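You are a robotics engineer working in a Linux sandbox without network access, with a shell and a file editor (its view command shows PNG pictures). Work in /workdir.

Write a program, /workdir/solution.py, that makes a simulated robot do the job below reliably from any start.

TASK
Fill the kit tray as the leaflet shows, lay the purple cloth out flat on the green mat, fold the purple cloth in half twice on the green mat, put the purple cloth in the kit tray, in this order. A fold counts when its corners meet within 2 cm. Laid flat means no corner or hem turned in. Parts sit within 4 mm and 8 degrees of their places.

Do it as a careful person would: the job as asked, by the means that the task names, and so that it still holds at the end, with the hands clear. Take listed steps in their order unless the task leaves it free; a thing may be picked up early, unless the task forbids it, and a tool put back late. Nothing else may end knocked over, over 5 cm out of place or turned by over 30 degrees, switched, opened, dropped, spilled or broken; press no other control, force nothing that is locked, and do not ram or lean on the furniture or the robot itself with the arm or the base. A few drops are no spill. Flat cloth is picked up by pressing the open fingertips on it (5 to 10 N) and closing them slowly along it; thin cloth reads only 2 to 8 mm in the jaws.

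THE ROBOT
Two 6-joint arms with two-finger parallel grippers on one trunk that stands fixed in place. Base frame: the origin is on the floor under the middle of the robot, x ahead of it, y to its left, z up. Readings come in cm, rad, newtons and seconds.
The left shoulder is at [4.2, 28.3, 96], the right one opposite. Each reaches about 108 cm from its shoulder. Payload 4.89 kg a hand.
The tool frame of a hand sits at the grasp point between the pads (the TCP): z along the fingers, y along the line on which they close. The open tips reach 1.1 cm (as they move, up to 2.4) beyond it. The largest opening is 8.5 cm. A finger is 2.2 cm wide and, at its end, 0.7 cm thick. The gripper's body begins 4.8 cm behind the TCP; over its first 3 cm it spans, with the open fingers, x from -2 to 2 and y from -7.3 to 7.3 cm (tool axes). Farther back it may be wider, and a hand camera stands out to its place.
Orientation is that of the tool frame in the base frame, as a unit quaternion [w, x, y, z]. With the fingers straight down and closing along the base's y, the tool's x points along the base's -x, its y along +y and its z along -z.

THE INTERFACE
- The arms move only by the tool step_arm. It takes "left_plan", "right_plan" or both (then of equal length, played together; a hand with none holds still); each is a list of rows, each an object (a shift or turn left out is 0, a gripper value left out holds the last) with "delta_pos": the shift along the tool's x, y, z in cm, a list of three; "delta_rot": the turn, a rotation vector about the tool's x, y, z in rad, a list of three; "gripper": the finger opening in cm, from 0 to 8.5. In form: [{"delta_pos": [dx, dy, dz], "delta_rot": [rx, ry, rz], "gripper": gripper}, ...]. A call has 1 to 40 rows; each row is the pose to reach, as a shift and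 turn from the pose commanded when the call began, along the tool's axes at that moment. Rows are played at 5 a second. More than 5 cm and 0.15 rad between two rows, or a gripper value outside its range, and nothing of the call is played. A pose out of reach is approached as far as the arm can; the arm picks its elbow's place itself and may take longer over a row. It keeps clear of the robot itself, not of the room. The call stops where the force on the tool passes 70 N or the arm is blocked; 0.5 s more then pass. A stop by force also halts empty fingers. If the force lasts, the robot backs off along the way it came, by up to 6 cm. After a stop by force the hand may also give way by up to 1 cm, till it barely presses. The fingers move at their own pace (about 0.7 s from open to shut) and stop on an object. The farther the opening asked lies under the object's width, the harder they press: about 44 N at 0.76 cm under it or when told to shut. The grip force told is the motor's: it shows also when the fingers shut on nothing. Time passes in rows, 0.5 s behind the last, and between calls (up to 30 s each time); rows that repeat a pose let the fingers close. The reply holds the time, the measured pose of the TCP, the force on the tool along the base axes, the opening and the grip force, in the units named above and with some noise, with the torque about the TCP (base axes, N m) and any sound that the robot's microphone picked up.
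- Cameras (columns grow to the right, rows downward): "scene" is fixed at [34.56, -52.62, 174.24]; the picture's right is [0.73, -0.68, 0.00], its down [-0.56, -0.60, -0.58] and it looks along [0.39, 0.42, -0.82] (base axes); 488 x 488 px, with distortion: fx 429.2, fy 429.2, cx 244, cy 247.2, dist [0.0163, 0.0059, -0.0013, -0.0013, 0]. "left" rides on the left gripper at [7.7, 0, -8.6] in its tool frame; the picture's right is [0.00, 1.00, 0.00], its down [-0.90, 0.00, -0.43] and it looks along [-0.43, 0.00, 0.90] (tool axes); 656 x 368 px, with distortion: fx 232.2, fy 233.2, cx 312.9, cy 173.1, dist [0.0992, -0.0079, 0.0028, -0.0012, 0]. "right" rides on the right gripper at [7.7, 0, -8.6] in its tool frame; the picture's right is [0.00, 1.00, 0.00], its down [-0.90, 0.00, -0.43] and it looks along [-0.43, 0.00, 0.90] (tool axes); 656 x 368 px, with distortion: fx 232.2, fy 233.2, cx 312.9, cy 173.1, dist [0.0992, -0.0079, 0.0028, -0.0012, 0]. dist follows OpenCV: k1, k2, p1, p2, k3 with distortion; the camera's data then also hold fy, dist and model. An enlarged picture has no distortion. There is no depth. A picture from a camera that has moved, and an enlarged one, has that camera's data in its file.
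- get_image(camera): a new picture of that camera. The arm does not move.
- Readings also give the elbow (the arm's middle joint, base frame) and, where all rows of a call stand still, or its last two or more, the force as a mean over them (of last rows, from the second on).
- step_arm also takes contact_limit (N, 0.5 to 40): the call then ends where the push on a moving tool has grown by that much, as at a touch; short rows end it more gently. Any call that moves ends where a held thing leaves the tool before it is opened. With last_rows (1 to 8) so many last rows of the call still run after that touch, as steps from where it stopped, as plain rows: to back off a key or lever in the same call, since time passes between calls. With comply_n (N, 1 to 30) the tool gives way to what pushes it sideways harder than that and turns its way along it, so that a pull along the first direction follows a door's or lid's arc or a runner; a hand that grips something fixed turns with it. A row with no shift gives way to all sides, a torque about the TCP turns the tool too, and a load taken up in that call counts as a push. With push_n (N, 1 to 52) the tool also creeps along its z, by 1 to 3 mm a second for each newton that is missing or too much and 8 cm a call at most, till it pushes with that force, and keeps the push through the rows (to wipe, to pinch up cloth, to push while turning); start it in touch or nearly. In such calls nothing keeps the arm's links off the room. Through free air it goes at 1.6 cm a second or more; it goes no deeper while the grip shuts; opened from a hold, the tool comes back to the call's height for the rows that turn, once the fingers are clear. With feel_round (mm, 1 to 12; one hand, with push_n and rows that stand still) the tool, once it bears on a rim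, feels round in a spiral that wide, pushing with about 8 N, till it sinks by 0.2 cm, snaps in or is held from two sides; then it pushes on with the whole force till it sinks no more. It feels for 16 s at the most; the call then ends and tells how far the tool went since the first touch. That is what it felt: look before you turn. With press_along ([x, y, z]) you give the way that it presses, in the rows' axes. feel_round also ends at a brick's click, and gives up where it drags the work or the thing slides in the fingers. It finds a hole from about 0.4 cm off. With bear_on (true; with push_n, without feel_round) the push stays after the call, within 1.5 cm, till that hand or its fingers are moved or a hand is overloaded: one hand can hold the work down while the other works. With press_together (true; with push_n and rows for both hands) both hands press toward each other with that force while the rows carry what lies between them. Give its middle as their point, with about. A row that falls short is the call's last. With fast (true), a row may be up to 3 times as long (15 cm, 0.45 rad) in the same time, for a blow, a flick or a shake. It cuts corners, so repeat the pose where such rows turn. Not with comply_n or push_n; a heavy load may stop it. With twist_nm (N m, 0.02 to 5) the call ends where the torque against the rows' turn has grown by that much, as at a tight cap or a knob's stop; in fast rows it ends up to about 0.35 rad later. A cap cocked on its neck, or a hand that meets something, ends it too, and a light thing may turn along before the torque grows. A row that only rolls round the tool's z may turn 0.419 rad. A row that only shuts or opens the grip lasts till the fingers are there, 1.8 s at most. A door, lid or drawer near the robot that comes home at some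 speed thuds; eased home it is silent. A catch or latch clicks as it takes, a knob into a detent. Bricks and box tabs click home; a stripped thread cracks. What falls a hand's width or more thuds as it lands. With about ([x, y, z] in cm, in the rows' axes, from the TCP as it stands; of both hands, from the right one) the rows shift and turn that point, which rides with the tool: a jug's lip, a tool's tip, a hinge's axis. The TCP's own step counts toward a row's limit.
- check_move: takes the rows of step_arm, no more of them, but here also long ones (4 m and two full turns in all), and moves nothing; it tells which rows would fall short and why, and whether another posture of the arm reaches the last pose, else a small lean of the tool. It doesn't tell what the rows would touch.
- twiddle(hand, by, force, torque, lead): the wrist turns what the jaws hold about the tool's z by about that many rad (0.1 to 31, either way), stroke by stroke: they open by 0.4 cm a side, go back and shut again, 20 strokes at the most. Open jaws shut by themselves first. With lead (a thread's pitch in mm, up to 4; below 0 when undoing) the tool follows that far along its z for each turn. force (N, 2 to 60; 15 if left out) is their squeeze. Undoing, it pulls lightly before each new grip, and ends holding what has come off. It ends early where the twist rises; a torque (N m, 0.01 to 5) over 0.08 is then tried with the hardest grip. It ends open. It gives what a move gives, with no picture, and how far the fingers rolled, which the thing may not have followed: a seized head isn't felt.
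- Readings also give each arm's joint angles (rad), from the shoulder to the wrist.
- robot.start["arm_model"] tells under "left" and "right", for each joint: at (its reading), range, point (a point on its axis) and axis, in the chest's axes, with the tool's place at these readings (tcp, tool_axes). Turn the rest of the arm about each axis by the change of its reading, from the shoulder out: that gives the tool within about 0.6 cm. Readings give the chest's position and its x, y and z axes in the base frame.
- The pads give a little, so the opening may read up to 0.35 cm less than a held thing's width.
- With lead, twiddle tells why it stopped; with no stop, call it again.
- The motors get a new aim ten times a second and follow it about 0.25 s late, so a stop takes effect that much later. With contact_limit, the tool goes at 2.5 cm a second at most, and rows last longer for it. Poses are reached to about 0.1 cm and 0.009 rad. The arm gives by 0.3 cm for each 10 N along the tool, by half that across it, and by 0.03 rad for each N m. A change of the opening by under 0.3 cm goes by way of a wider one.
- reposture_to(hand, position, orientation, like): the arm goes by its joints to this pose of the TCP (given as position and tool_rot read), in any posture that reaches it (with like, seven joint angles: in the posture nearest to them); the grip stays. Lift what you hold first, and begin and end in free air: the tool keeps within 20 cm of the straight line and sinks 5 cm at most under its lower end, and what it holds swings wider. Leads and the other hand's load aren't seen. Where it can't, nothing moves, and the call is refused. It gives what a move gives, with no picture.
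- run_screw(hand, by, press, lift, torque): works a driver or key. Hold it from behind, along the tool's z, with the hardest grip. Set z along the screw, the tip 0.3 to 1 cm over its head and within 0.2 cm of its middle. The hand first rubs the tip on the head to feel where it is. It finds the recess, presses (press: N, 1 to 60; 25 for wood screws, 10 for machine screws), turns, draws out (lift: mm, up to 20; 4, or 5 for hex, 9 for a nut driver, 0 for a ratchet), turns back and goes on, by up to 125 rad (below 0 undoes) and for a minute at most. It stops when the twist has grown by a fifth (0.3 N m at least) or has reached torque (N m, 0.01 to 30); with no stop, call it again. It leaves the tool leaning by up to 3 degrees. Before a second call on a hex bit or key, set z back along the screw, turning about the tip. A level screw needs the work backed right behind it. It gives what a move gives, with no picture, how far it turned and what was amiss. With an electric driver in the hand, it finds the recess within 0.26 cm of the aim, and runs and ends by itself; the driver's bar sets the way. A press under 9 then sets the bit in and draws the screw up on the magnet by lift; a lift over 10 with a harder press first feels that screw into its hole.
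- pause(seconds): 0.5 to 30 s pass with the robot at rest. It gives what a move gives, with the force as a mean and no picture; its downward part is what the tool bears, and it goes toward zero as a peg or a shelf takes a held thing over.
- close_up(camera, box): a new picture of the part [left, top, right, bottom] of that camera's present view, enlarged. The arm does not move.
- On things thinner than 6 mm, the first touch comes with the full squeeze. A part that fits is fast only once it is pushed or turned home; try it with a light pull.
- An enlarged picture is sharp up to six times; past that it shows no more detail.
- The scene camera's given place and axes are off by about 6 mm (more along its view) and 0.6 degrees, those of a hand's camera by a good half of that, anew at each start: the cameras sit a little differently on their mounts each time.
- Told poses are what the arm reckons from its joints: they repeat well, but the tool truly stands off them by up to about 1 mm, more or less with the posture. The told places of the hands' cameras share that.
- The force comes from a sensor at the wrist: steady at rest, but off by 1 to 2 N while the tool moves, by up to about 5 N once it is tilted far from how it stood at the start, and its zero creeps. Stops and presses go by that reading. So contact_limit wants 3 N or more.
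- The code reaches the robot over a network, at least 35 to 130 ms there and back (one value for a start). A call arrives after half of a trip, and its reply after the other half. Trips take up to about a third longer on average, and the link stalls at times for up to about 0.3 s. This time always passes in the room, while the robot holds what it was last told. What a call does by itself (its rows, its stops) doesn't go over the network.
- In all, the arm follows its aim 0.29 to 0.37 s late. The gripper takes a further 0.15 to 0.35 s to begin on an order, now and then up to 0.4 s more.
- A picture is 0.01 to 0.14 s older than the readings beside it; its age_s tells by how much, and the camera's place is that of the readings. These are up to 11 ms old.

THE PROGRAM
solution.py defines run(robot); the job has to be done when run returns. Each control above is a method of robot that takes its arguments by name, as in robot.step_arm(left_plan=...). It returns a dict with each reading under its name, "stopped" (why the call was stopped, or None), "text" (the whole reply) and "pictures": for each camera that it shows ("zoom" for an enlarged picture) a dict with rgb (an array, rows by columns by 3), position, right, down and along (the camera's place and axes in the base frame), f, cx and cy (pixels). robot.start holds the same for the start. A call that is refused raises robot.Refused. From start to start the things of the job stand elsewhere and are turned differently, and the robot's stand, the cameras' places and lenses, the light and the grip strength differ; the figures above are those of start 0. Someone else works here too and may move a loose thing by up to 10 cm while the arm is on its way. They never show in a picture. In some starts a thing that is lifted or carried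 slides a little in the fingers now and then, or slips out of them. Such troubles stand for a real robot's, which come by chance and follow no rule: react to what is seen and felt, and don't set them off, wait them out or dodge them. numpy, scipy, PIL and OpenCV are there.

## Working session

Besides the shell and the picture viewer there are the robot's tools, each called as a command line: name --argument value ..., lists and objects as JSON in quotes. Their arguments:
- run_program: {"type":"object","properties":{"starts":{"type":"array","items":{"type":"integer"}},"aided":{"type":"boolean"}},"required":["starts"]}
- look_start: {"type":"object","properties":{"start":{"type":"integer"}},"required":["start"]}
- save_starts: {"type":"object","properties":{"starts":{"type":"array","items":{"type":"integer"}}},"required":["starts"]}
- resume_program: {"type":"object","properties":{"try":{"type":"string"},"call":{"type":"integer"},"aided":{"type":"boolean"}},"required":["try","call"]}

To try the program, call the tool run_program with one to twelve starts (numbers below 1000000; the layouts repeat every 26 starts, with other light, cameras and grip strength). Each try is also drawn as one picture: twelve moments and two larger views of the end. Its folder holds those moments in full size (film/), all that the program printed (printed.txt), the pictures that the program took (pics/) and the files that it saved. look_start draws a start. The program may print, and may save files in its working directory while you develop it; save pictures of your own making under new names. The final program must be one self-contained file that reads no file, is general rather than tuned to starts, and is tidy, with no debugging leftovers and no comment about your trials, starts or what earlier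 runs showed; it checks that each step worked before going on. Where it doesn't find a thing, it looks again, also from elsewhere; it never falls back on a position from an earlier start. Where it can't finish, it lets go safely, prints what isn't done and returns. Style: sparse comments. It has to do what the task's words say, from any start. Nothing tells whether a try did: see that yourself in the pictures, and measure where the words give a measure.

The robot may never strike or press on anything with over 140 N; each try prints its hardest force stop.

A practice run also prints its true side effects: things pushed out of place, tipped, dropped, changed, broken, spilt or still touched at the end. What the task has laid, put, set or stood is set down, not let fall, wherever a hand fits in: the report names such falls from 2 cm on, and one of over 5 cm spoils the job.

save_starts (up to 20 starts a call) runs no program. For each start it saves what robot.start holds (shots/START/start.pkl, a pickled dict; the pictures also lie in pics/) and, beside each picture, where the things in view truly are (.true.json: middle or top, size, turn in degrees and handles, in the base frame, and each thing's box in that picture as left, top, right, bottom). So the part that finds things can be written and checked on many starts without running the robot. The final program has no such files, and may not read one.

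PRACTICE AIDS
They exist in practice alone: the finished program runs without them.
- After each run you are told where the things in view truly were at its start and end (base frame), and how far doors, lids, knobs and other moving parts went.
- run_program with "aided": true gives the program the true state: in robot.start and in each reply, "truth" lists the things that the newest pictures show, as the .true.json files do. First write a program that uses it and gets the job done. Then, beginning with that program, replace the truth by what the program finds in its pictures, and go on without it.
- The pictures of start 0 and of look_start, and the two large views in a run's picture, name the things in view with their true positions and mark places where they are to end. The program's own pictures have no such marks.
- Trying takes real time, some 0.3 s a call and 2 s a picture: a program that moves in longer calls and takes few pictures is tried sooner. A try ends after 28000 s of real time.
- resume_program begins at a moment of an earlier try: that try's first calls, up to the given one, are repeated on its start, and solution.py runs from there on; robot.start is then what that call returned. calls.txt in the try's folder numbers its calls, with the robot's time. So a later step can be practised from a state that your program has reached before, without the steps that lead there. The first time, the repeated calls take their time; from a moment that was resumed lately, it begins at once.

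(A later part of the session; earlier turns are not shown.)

```bash
cd /workdir && ls src tmp | head -100 && wc -l src/*.py && cat tmp/build.sh && cat src/base.py
```

```text
src:
base.py
cloth_act.py
cloth_see.py
dbg.py
find.py
fold.py
kit.py
old
see.py
t_cloth.py
t_explore.py
t_kit.py
t_leaf.py
t_resume.py
t_side.py
t_slide.py
t_stow.py
t_unfold.py

tmp:
a.png
build.sh
build2.sh
fix.pkl
folds.py
load.py
log.txt
looks.py
m.png
m0.png
m1.png
m2.png
mm.py
mont.py
ortho.py
plan.py
points.txt
replay.py
seq.py
sheet.py
t1.py
t10.py
t11.py
t12.py
t13.py
t14.py
t15.py
t16.py
t17.py
t18.py
t19.py
t2.py
t20.py
t21.py
t22.py
t23.py
t24.py
t25.py
t3.py
t4.py
t5.py
t6.py
t7.py
t8.py
t9.py
var
   284 src/base.py
   445 src/cloth_act.py
   105 src/cloth_see.py
    69 src/dbg.py
   156 src/find.py
   125 src/fold.py
   490 src/kit.py
   222 src/see.py
    20 src/t_cloth.py
    33 src/t_explore.py
    16 src/t_kit.py
    12 src/t_leaf.py
    29 src/t_resume.py
    20 src/t_side.py
    15 src/t_slide.py
    32 src/t_stow.py
    10 src/t_unfold.py
  2083 total
#!/bin/bash
cd /workdir/src; cat base.py dbg.py see.py find.py kit.py cloth_see.py cloth_act.py $(ls fold.py 2>/dev/null) $1 > ../solution.py; python3 -m py_compile ../solution.py
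from copy import copy
from types import SimpleNamespace

import numpy as np
import cv2
from scipy.ndimage import gaussian_filter1d, minimum_filter1d
from scipy.optimize import least_squares
from scipy.spatial.transform import Rotation

HANDS = ("left", "right")
TIP = 2.35
UP = np.array([0.0, 0.0, 1.0])
REST = {"left": np.array([56.0, 42.0, 104.0]), "right": np.array([56.0, -38.0, 104.0])}
OUTWARD = {"left": 1.0, "right": -1.0}
ARM_RADIUS = 4.5
HAND_SHAPE = np.array([[0, y, z, radius] for y, z, radius in ((1.8, 1.2, 1.3), (2.5, -1.5, 1.5), (3.5, -4.5, 2.2), (3.0, -7.5, 2.5)) for y in (y, -y)]
                      + [[0, 0, -11, 4.0], [7.9, 0, -9.5, 2.2], [5.5, 0, -13, 1.5], [-4.5, 0, -15, 2.3]])


def unit(v):
    v = np.asarray(v, float)
    return v / max(np.linalg.norm(v), 1e-9)


def turn(vector):
    return cv2.Rodrigues(np.asarray(vector, float))[0]


def turn_vector(matrix):
    return Rotation.from_matrix(matrix).as_rotvec()


def heading(angle):
    return np.array([np.cos(angle), np.sin(angle), 0.0])


def angle_of(vector):
    return np.arctan2(vector[1], vector[0])


def wrap(angle, period=2 * np.pi):
    return (angle + period / 2) % period - period / 2


def at(xy, z):
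    return np.array([xy[0], xy[1], z], float)


def down_pose(yaw=0.0, lean=0.0, toward=None):
    """Fingers down, the camera behind them as seen along yaw; the tips lean toward a heading."""
    toward = yaw if toward is None else toward
    return turn(-lean * heading(toward + np.pi / 2)) @ turn(yaw * UP) @ np.diag([-1.0, 1.0, -1.0])


def pose_angles(rot):
    """The yaw and the lean (a level rotation vector) of a tool orientation."""
    axis = np.cross(-UP, rot[:, 2])
    lean = unit(axis) * np.arctan2(np.linalg.norm(axis), -rot[2, 2])
    ahead = -(turn(-lean) @ rot)[:, 0]
    return np.arctan2(ahead[1], ahead[0]), lean


def blend(start, end):
    """Orientations between two, by the way that never winds the wrist through its back."""
    (yaw0, lean0), (yaw1, lean1) = pose_angles(start), pose_angles(end)
    size = abs(yaw1 - yaw0) + np.linalg.norm(lean1 - lean0)
    return size, lambda t: turn(lean0 + t * (lean1 - lean0)) @ down_pose(yaw0 + t * (yaw1 - yaw0))


def tip_offset(rot):
    """From the TCP to where the shut fingertips meet a level surface."""
    return rot @ np.array([-0.9 * np.tanh(rot[2, 0] / 0.12), -0.5 * np.tanh(rot[2, 1] / 0.12), TIP])


class Slipped(Exception):
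    """What a hand carried has left it, or the hand was stopped on its way."""


class Stuck(Exception):
    """A step of the job cannot be done."""


class Camera:
    def __init__(self, picture, gains=1.0):
        self.rgb = (picture["rgb"] * gains).astype(np.float32)
        self.position = np.array(picture["position"], float)
        self.axes = np.column_stack([picture["right"], picture["down"], picture["along"]]).astype(float)
        self.matrix = np.array([[picture["f"], 0, picture["cx"]], [0, picture.get("fy", picture["f"]), picture["cy"]], [0, 0, 1.0]])
        self.dist = np.array(picture.get("dist", np.zeros(5)), float)
        self.image = cv2.GaussianBlur(self.rgb, (0, 0), 0.8)

    def fixed(self, fix):
        """The same picture from a camera shifted and turned along its own axes."""
        camera = copy(self)
        camera.position, camera.axes = self.position + self.axes @ fix[:3], self.axes @ turn(fix[3:])
        return camera

    def project(self, points):
        local = (np.asarray(points, float) - self.position) @ self.axes
        depth = np.maximum(local[..., 2], 1e-3)
        x, y = local[..., 0] / depth, local[..., 1] / depth
        if self.dist.any():
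            k1, k2, p1, p2, k3 = self.dist
            r2 = np.minimum(x * x + y * y, 4.0)
            gain = 1 + r2 * (k1 + r2 * (k2 + r2 * k3))
            x, y = x * gain + 2 * p1 * x * y + p2 * (r2 + 2 * x * x), y * gain + p1 * (r2 + 2 * y * y) + 2 * p2 * x * y
        return np.stack([x * self.matrix[0, 0] + self.matrix[0, 2], y * self.matrix[1, 1] + self.matrix[1, 2]], -1)

    def rays(self, pixels):
        pixels = np.asarray(pixels, float)
        flat = cv2.undistortPoints(pixels.reshape(-1, 1, 2), self.matrix, self.dist).reshape(-1, 2)
        rays = np.column_stack([flat, np.ones(len(flat))]) @ self.axes.T
        return (rays / np.linalg.norm(rays, axis=1, keepdims=True)).reshape(pixels.shape[:-1] + (3,))

    def on_level(self, pixels, z):
        rays = self.rays(pixels)
        return self.position + rays * ((z - self.position[2]) / np.minimum(rays[..., 2:], -1e-3))


class Reach:
    """Where an arm's links lie and what it reaches with its elbow up, from the arm's model."""

    def __init__(self, model, chest):
        points = np.array(model["point"]) + chest
        across = np.array(model["axis"][1])
        flat = points - np.outer((points - points[0]) @ across, across)
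        wrist = points[5] + np.dot(points[6] - points[5], model["axis"][5]) * np.array(model["axis"][5])
        self.base = points[0]
        self.offset = (wrist - self.base) @ across
        self.upper, self.fore = np.linalg.norm(flat[3] - flat[1]), np.linalg.norm(flat[4] - flat[3])
        self.link = np.linalg.norm(wrist - points[5])
        self.hand = np.linalg.norm(np.array(model["tcp"]) + chest - wrist)

    def bearing(self, point):
        return np.arctan2(point[1] - self.base[1], point[0] - self.base[0])

    def joints(self, position, rot):
        """The arm's azimuth and its three wrist joints, from the hand inward."""
        wrist = position - self.hand * rot[:, 2]
        azimuth = self.bearing(wrist) - np.arcsin(self.offset / max(np.linalg.norm((wrist - self.base)[:2]), 20))
        across = heading(azimuth + np.pi / 2)
        middle = wrist - self.link * unit(np.cross(rot[:, 2], across))
        return azimuth, wrist, middle, middle - self.offset * across

    def allows(self, position, rot, spare=0.0):
        azimuth, _, _, inner = self.joints(position, rot)
        if abs(rot[:, 2] @ heading(azimuth + np.pi / 2)) > 0.9 or abs(wrap(pose_angles(rot)[0] - azimuth)) > 2.7:
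            return False
        return np.linalg.norm(inner - self.base) < self.upper + self.fore - 0.7 - spare

    def spheres(self, position, rot):
        """Rows of x, y, z and radius that cover the hand (first) and the arm up to the elbow."""
        azimuth, wrist, middle, inner = self.joints(position, rot)
        span = min(np.linalg.norm(inner - self.base), self.upper + self.fore - 1e-3)
        bend = np.arccos((self.upper ** 2 + span ** 2 - self.fore ** 2) / (2 * self.upper * span))
        elbow = self.base + self.upper * turn(-bend * heading(azimuth + np.pi / 2)) @ unit(inner - self.base)
        links = ((position - 14 * rot[:, 2], wrist - 3 * rot[:, 2], 4), (wrist, middle + 0.3 * (middle - wrist), 4), (middle, inner + 0.2 * (inner - middle), 5), (inner, elbow, 11))
        arm = np.vstack([np.linspace(first, last, count) for first, last, count in links])
        return np.vstack([np.column_stack([position + HAND_SHAPE[:, :3] @ rot.T, HAND_SHAPE[:, 3]]), np.column_stack([arm, np.full(len(arm), ARM_RADIUS)])])

    def leaning(self, position, yaw, toward=None, least=0.0, most=0.95, ahead=0.0, spare=0.0):
        """The most upright orientation that reaches position with the point so far ahead of the TCP."""
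        toward = self.bearing(position) if toward is None else toward
        for lean in np.arange(least, most, 0.03):
            rot = down_pose(yaw, lean, toward)
            if self.allows(position - ahead * rot[:, 2], rot, spare):
                return rot
        return None

    def nearest(self, position, rot):
        """The pose itself, or else leant about the fingertips until the arm reaches it."""
        tip, across = position + TIP * rot[:, 2], heading(self.bearing(position) + np.pi / 2)
        for lean in np.arange(0, 0.8, 0.01):
            leant = turn(-lean * across) @ rot
            if self.allows(tip - TIP * leant[:, 2], leant):
                return tip - TIP * leant[:, 2], leant
        return position, rot


def gap(first, second):
    return (np.linalg.norm(first[:, None, :3] - second[:, :3], axis=-1) - first[:, None, 3] - second[:, 3]).min()


class Body:
    def __init__(self, robot):
        self.robot = robot
        self.state = dict(robot.start)
        chest = np.array(self.state["chest position"])
        self.reach = {hand: Reach(robot.start["arm_model"][hand], chest) for hand in HANDS}
        self.last = None
        self.gains, self.fixes, self.mounts = {hand: np.ones(3) for hand in HANDS}, {hand: np.zeros(6) for hand in HANDS}, {}

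    def p(self, hand):
        return np.array(self.state[hand + "_position"], float)

    def r(self, hand):
        w, x, y, z = self.state[hand + "_tool_rot"]
        return Rotation.from_quat([x, y, z, w]).as_matrix()

    def force(self, hand):
        return np.array(self.state[hand + "_contact_force"], float)

    def opening(self, hand):
        return self.state[hand + "_opening"]

    def step(self, **arguments):
        reply = self.robot.step_arm(**arguments)
        self.state.update(reply)
        self.last = reply
        self.state["stopped"] = reply["stopped"] or next((line for line in reply["text"].splitlines() if "out of reach" in line), None)
        return self.state["stopped"]

    def even(self, paths):
        """The same paths with rows put in wherever a step is too long."""
        before = {hand: (self.p(hand), self.r(hand)) for hand in paths}
        evened = {hand: [] for hand in paths}
        for i in range(max(len(rows) for rows in paths.values())):
            ends = {hand: rows[min(i, len(rows) - 1)] for hand, rows in paths.items()}
            steps = {hand: (ends[hand][0] - before[hand][0], turn_vector(ends[hand][1] @ before[hand][1].T)) for hand in paths}
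            count = 1 + int(max(max(np.linalg.norm(shift) / 4.9, np.linalg.norm(twist) / 0.145) for shift, twist in steps.values()))
            for hand, (shift, twist) in steps.items():
                evened[hand] += [(before[hand][0] + shift * k / count, turn(twist * k / count) @ before[hand][1], ends[hand][2]) for k in range(1, count + 1)]
                before[hand] = ends[hand][:2]
        return evened

    def play(self, paths, **options):
        """paths: per hand, rows of (position, rotation, opening or None) in the base frame."""
        paths = self.even(paths)
        count = max(len(rows) for rows in paths.values())
        for first in range(0, count, 40):
            plans = {}
            for hand, rows in paths.items():
                p, r = self.p(hand), self.r(hand)
                plan = []
                for i in range(first, min(first + 40, count)):
                    position, rot, grip = rows[min(i, len(rows) - 1)]
                    row = {"delta_pos": (r.T @ (position - p)).tolist(), "delta_rot": turn_vector(r.T @ rot).tolist()}
                    if grip is not None:
                        row["gripper"] = float(grip)
                    plan.append(row)
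                plans[hand + "_plan"] = plan
            stopped = self.step(**plans, **options)
            if stopped:
                return stopped
        return None

    def move(self, goals, speed=20.0, **options):
        """goals: per hand, a list of (position, rotation, opening); None keeps a value."""
        paths = {hand: [] for hand in goals}
        now = {hand: (self.p(hand), self.r(hand)) for hand in goals}
        for leg in range(max(len(g) for g in goals.values())):
            ends, count = {}, 1
            for hand, legs in goals.items():
                position, rot, grip = legs[min(leg, len(legs) - 1)]
                position = now[hand][0] if position is None else np.asarray(position, float)
                rot = now[hand][1] if rot is None else rot
                size, between = blend(now[hand][1], rot)
                ends[hand] = position, rot, grip, between
                count = max(count, int(np.ceil(np.linalg.norm(position - now[hand][0]) * 5 / speed)), int(np.ceil(size / 0.12)))
            for hand, (position, rot, grip, between) in ends.items():
                p = now[hand][0]
                for i in range(1, count + 1):
                    paths[hand].append((*self.reach[hand].nearest(p + (position - p) * i / count, between(i / count)), grip))
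                now[hand] = position, rot
        return self.play(paths, **options)

    def go(self, hand, position=None, rot=None, grip=None, **options):
        return self.move({hand: [(position, rot, grip)]}, **options)

    def picture(self, hand):
        self.last = self.robot.get_image(camera=hand)
        camera = Camera(self.last["pictures"][hand], self.gains[hand])
        self.mounts[hand] = camera, self.p(hand), self.r(hand)
        return camera.fixed(self.fixes[hand])

    def close_up(self, hand, points, margin=10):
        """An enlarged picture of the part of the view that holds the points."""
        camera, position, rot = self.mounts[hand]
        pixels = camera.project(position + (np.asarray(points) - self.p(hand)) @ self.r(hand) @ rot.T)
        size = np.array(camera.rgb.shape[1::-1])
        low = np.clip(pixels.min(0) - margin, 0, size - 40)
        box = [*low, *np.clip(pixels.max(0) + margin, low + 40, size)]
        self.last = self.robot.close_up(camera=hand, box=[int(v) for v in box])
        return Camera(self.last["pictures"]["zoom"], self.gains[hand]).fixed(self.fixes[hand])
```

```bash
cd /workdir && cat src/fold.py && cat src/dbg.py && cat src/t_cloth.py
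```

```text
FOLD_BIAS, FOLD_HEIGHT = 0.2, 18.0
EDGE_PATH = ((-2.5, 18), (-2.5, 9), (4, 5), (11, 3), (17.5, 1.2))
RIM_PATH = ((-4, 19), (-3, 14), (2, 12.7), (7, 10), (11, 6.5), (14.5, 3.5), (17, 1.2))


def is_folded(outline, times):
    """Whether the outline is that of the whole cloth after so many folds with its corners together."""
    return outline.quad()[1] < 1.6 and np.abs(np.sort(outline.sides()) - SIDE / np.array([2, 2, times, times]) - 0.3).max() < 1.5


class Folder(Spreader):
    """Folds the cloth by lifting it along its middle line and drawing it, hanging double, on to the mat."""

    def ridge_pose(self, hand, point, yaw):
        poses = [rot for _, rot in self.pinch_poses(hand, point, yaw, (0,)) if abs(wrap(pose_angles(rot)[0] - yaw)) < 0.1]
        if not poses:
            raise Stuck("the purple cloth is out of reach")
        return poses[0]

    def middle_line(self, outline, angle, insets):
        """The heading of the middle line that runs about along angle, and a point on it for each hand."""
        ends = side_middle(outline, angle), side_middle(outline, angle + np.pi)
        line = angle + wrap(angle_of(ends[0] - ends[1]) - angle)
        shift = FOLD_BIAS * heading(line + np.pi / 2)
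        return line, {hand: end + (shift - OUTWARD[hand] * inset * heading(line))[:2] for hand, end, inset in zip(HANDS, ends, insets)}

    def fold(self, line, grips, lane, least=None):
        """Lift the cloth by a line and lay it down double; the table's edge sweeps its hems back, so that none rolls under."""
        body = self.body
        self.note('fold', [point for point, _ in grips.values()])  #DBG
        if len(self.pinch_firmly(grips, {hand: -OUTWARD[hand] * heading(line)[:2] for hand in HANDS}, least)) < 2:
            self.let_go(HANDS, 4.0)
            return False
        self.carry({hand: [(body.p(hand) + (self.level + FOLD_HEIGHT - self.tip(hand)[2]) * UP, None, None)] for hand in HANDS}, speed=12)
        self.carry({hand: [(body.p(hand) + 2 * OUTWARD[hand] * heading(line), None, None)] for hand in HANDS}, speed=1.5, contact_limit=3)
        middle, angle, half, _ = self.pair_now()
        say(body, 'hanging', round(2 * half - np.linalg.norm(grips['left'][0] - grips['right'][0]), 2), truth(body, 'purple cloth')['own_corners'])  #DBG
        path = [np.array([self.edge + x, lane, self.level + z]) for x, z in EDGE_PATH]
        stations = [(middle + t * (path[0] - middle), t * (np.pi / 2 - angle)) for t in (0.25, 0.5, 0.75)] + [(point, np.pi / 2 - angle) for point in path]
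        self.carry({hand: [tip_goal(point + OUTWARD[hand] * (half - 0.25) * heading(angle + swing), turn(swing * UP) @ body.r(hand)) for point, swing in stations] for hand in HANDS}, speed=10)
        say(body, 'laid double')  #DBG
        self.let_go(HANDS, 4.0)
        self.where = path[-1][:2]
        return True

    def fold_once(self, outline):
        line, points = self.middle_line(outline, np.pi / 2, (2.2, 2.2))
        grips = {hand: (point, self.ridge_pose(hand, point, line - np.pi * (hand == "left"))) for hand, point in points.items()}
        return self.fold(line, grips, self.mat[1])

    def fold_again(self, outline):
        """The hands stand one behind the other here, and lean apart as little as they can."""
        line, points = self.middle_line(outline, 0.0, (INSETS[0], INSETS[1]))
        for near in np.arange(0.25, 0.9, 0.05):
            for far in np.arange(-0.3, 0.35, 0.05):
                grips = {hand: (points[hand], down_pose(line, lean)) for hand, lean in zip(HANDS, (far, near))}
                goals = {hand: tip_goal(at(point, self.level), rot) for hand, (point, rot) in grips.items()}
                if all(self.body.reach[hand].allows(goals[hand][0] + z * UP, goals[hand][1], 1.0) for hand in HANDS for z in (0, FOLD_HEIGHT)) and self.clearance(goals) > 1.3:
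                    self.body.go("left", at(points["left"], self.level + 20), grips["left"][1], speed=24)
                    return self.fold(line, grips, np.clip(0, self.mat[1] - 8, self.mat[1] + 8), {"right": TWO_FOLDS})
        raise Stuck("the folded cloth is out of reach")

    def stow(self, outline):
        """Take the folded cloth by its fold and draw it over the rim into the tray; False if it was not pinched up."""
        body, tray = self.body, self.kit.places["tray"]
        spine, inward = side_middle(outline, 0), unit(side_middle(outline, np.pi) - side_middle(outline, 0))
        yaw = angle_of(-inward) + np.pi / 2
        point = spine + INSETS[2] * inward - INSETS[3] * heading(yaw)[:2]
        self.note('stow', [point])  #DBG
        body.go("left", REST["left"], down_pose(), speed=24)
        if not self.pinch_firmly({"right": (point, self.ridge_pose("right", point, yaw))}, {"right": inward}, {"right": TWO_FOLDS}):
            self.let_go(["right"])
            return False
        self.carry({"right": [self.carried("right", at(point, self.level + z), yaw) for z in (20, 28)]}, speed=12)
        say(body, 'hanging', truth(body, 'purple cloth')['own_corners'], hands=['right'])  #DBG
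        save('hang', zoom_at(body, 'scene', self.tip('right') - 8 * UP, 14).rgb)  #DBG
        yaw = wrap(tray.yaw + np.pi / 2, np.pi)
        way = heading(yaw - np.pi / 2)
        rim = tray([0, COMPARTMENT, FLOOR]) - TRAY_SIZE[0] / 2 * way
        self.carry({"right": [self.carried("right", rim + s * way + z * UP, yaw) for s, z in ((RIM_PATH[0][0], 28), *RIM_PATH)]}, speed=10)
        say(body, 'stowed', round(np.degrees(yaw)), hands=['right'])  #DBG
        self.let_go(["right"], 3.0)
        self.where = tray.foot[:2]
        return True

    def in_tray(self):
        tray = self.kit.locate("tray")
        outline = cloth_outline(self.body.picture("right"), self.level + 0.1)
        if outline is None:
            return False
        outline = self.look_closely("right", outline, 'in tray')
        self.note('tray')  #DBG
        return is_folded(outline, 2) and np.abs((outline.points - tray([0, COMPARTMENT, 0])[:2]) @ tray.axes[:2, :2]).max() < 10.9

    def advance(self, outline, folds):
        """Take the next step with the cloth, which has had so many folds; gives their new number, 3 once it is in the tray."""
        if self.is_flat(outline) and not self.untidy_corners(outline):
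            self.trail, self.released, self.failed, self.best, self.stale = None, [], [], 0.0, 0
            if self.on_mat(outline):
                self.rubs = []
                return int(self.fold_once(outline))
            self.recentre(outline)
        elif folds == 1 and is_folded(outline, 1):
            return 1 + self.fold_again(outline)
        elif folds == 2 and is_folded(outline, 2) and self.on_mat(outline):
            return 2 if not self.stow(outline) else 3 * self.in_tray()
        else:
            self.open_further(outline)
        return 0

    def finish(self, folds=0):
        for _ in range(60):
            try:
                folds = self.advance(self.look(), folds)
            except Slipped:
                self.set_down()
                folds, self.trail, self.released, self.failed = 0, None, [], []
            if folds == 3:
                return
            if time.time() - T0 > LIMIT and not folds:  #DBG
                break  #DBG
        raise Stuck("the purple cloth is not folded and in the tray")
INSETS = [2.5, 2.0, 1.2, 1.5]  #DBG

import time
T0 = time.time()
LOG = open('log.txt', 'w')
def truth(b, name):
    t = b.last['truth'] if b.last and any(x['name'] == name for x in b.last['truth']) else b.state['truth']
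    return [x for x in t if x['name'] == name][0]
def log(*a):
    print(*a, file=LOG, flush=True)
def say(b, *a, hands=HANDS):
    s = b.state
    log(f"[{time.time()-T0:5.0f}|{s['time_s']:5.0f}]", *a, ('| STOP ' + s['stopped'].replace('out of reach, approached as far as the arm can', 'short').replace('the force on the tool changed by as much as was asked', 'touch').replace('stopped in ', '').split('; the commanded')[0][:130]) if s['stopped'] else '', *[f"| {h[0]} p{np.round(s[h+'_position'],1).tolist()} F{s[h+'_contact_force']} o{s[h+'_opening']} g{s[h+'_grip_force']}" for h in hands])
def zoom_at(b, cam, point, half):
    c = SCENE[0] if cam == 'scene' else b.picture(cam)
    px = c.project(point)
    rad = half * c.matrix[0, 0] / np.linalg.norm(point - c.position)
    h, w = c.rgb.shape[:2]
    x0 = np.clip(px[0] - rad, 0, max(w - 2 * rad, 0)); y0 = np.clip(px[1] - rad, 0, max(h - 2 * rad, 0))
    b.last = b.robot.close_up(camera=cam, box=[int(v) for v in (x0, y0, min(x0 + 2 * rad, w), min(y0 + 2 * rad, h))])
    return Camera(b.last['pictures']['zoom'])
def ortho(c, centre, half, step=0.1, z=74.3):
    xs = centre[0] + np.arange(half, -half, -step); ys = centre[1] + np.arange(half, -half, -step)
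    P = np.stack([*np.meshgrid(xs, ys, indexing='ij'), np.full((len(xs), len(ys)), z)], -1)
    px = c.project(P).astype(np.float32)
    return np.clip(cv2.remap(c.rgb, px[..., 0], px[..., 1], cv2.INTER_LINEAR), 0, 255).astype(np.uint8)
COUNT = [0]
def save(name, rgb):
    COUNT[0] += 1
    cv2.imwrite(f'v{COUNT[0]:02d}_{name}.png', np.ascontiguousarray(np.clip(rgb[:, :, ::-1], 0, 255).astype(np.uint8)))

ARM_MODEL = {'left': {'at': [0.12741, 0.29671, 0.0, 1.6146, 1.91236, 1.57115, 0.12741], 'range': [[-2.96706, 2.96706], [-1.65806, 1.95477], [0.0, 0.0], [0.03491, 2.86234], [-1.15192, 4.76475], [-2.96706, 2.96706], [-3.05433, 3.05433]], 'point': [[6.0, 42.0, 0.0], [4.25, 28.31, 0.0], [4.25, 28.31, 0.0], [18.24, 39.73, 40.64], [54.89, 35.03, 27.55], [53.28, 22.44, 27.55], [63.21, 21.17, 17.56]], 'axis': [[0.0, 0.0, -1.0], [0.127, 0.9919, 0.0], [0.0, 0.0, 0.0], [0.127, 0.9919, 0.0], [-0.127, -0.9919, 0.0], [0.9919, -0.127, 0.001], [-0.001, -0.0002, 1.0]], 'slides': [False, False, False, False, False, False, False], 'tcp': [63.22, 21.17, 3.36], 'tool_axes': [[-1.0, 0.0, -0.001], [0.0, 1.0, 0.0002], [0.001, 0.0002, -1.0]]}, 'right': {'at': [0.15324, 0.1789, 0.0, 1.77203, 1.95058, 1.57045, 0.15359], 'range': [[-2.96706, 2.96706], [-1.65806, 1.95477], [0.0, 0.0], [0.03491, 2.86234], [-1.15192, 4.76475], [-2.96706, 2.96706], [-3.05433, 3.05433]], 'point': [[6.0, -42.0, 0.0], [3.89, -28.36, 0.0], [3.89, -28.36, 0.0], [13.37, -40.15, 41.82], [49.34, -34.6, 27.28], [47.41, -22.05, 27.28], [57.28, -20.52, 17.28]], 'axis': [[0.0, 0.0, 1.0], [-0.1526, 0.9883, 0.0], [0.0, 0.0, 0.0], [-0.1526, 0.9883, 0.0], [0.1526, -0.9883, 0.0], [-0.9883, -0.1526, 0.0004], [-0.0004, 0.0002, -1.0]], 'slides': [False, False, False, False, False, False, False], 'tcp': [57.28, -20.52, 3.07], 'tool_axes':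 [[-1.0, 0.0004, 0.0004], [0.0004, 1.0, 0.0002], [-0.0004, 0.0002, -1.0]]}}
SCENE = []
def prepare(robot):
    SCENE.append(Camera((robot.start if 'scene' in robot.start.get('pictures', {}) else robot.get_image(camera='scene'))['pictures']['scene']))
    if 'arm_model' not in robot.start:
        log('no arm model', list(robot.start))
        robot.start['arm_model'] = ARM_MODEL
    if 'left_position' not in robot.start:
        robot.start.update(robot.pause(seconds=0.5))
def draw_outline(c, o, centre, marks=(), own=(), half=30):
    im = ortho(c, centre, half)
    f = lambda p: (int((centre[1] + half - p[1]) * 10), int((centre[0] + half - p[0]) * 10))
    if o is not None:
        for p in o.points[::6]: cv2.circle(im, f(p), 0, (255, 255, 255), -1)
        for t in o.tips:
            cv2.line(im, f(t.point), f(t.point + 2 * t.inward), (255, 0, 0), 2)
            cv2.putText(im, '%d/%d' % (np.degrees(t.angle), np.degrees(t.close)), f(t.point - 2.0 * t.inward + [0, 3]), 0, 0.6, (255, 255, 255), 2)
        cv2.putText(im, 'area %d' % o.area, (5, im.shape[0] - 8), 0, 0.8, (255, 255, 255), 2)
    for p in own: cv2.circle(im, f(p), 8, (255, 255, 0), 2)
    for p in marks: cv2.circle(im, f(p), 7, (0, 255, 255), -1)
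    return im

def variant():
    import os
    for k in range(100):
        try:
            os.mkdir(f'/workdir/tmp/var/{k}'); log('variant', k); return k
        except FileExistsError:
            pass


NAMES = {'tray': 'kit tray', 'block': 'foam block', 'blue': 'blue spray bottle', 'green': 'green refill bottle', 'yellow': 'yellow swab tube', 'red': 'red lens brush'}
def versus(b, name, place):
    t = [x for x in (b.last or {}).get('truth', []) if x['name'] == NAMES[name] and 'centre' in x]
    s = f"{name} at {np.round(place.foot, 2).tolist()} yaw {np.degrees(place.yaw):.1f} tilt {np.degrees(np.arccos(min(1, place.axes[2, 2]))):.1f}" + ''.join(f" {k} {getattr(place, k):.2f}" for k in ('score', 'support') if hasattr(place, k))
    if t:
        t = t[0]
        s += f" | err {np.round(place([0, 0, t['size'][2] / 2]) - t['centre'], 2).tolist()} true tilt {t['tilt']}" + (f" yaw err {np.degrees(wrap(place.yaw - np.radians(t['yaw']))):.1f}" if name in ('tray', 'block') else '')
    return s

LIMIT = 2500
def run(robot):
    prepare(robot)
    b = Body(robot)
    mat, edge = survey(b)
    say(b, 'survey', np.round(mat.foot, 2), round(mat.yaw, 3), edge, round(mat.error, 2), mat.count, hands=[])
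    kit = Kit(b, mat, edge)
    try:
        kit.fill()
        kit.clear_mat()
        import pickle
        pickle.dump((b.gains, b.fixes, mat.foot, mat.axes, edge, {n: (p.foot, p.axes) for n, p in kit.places.items()}, (kit.home.foot, kit.home.axes)), open('state.pkl', 'wb'))
        Folder(kit).finish()
        kit.put_tray_back()
        kit.rise()
        b.go('right', REST['right'], down_pose())
        print('done', b.state['time_s'])
    except Stuck as e:
        print('stuck', e)
```

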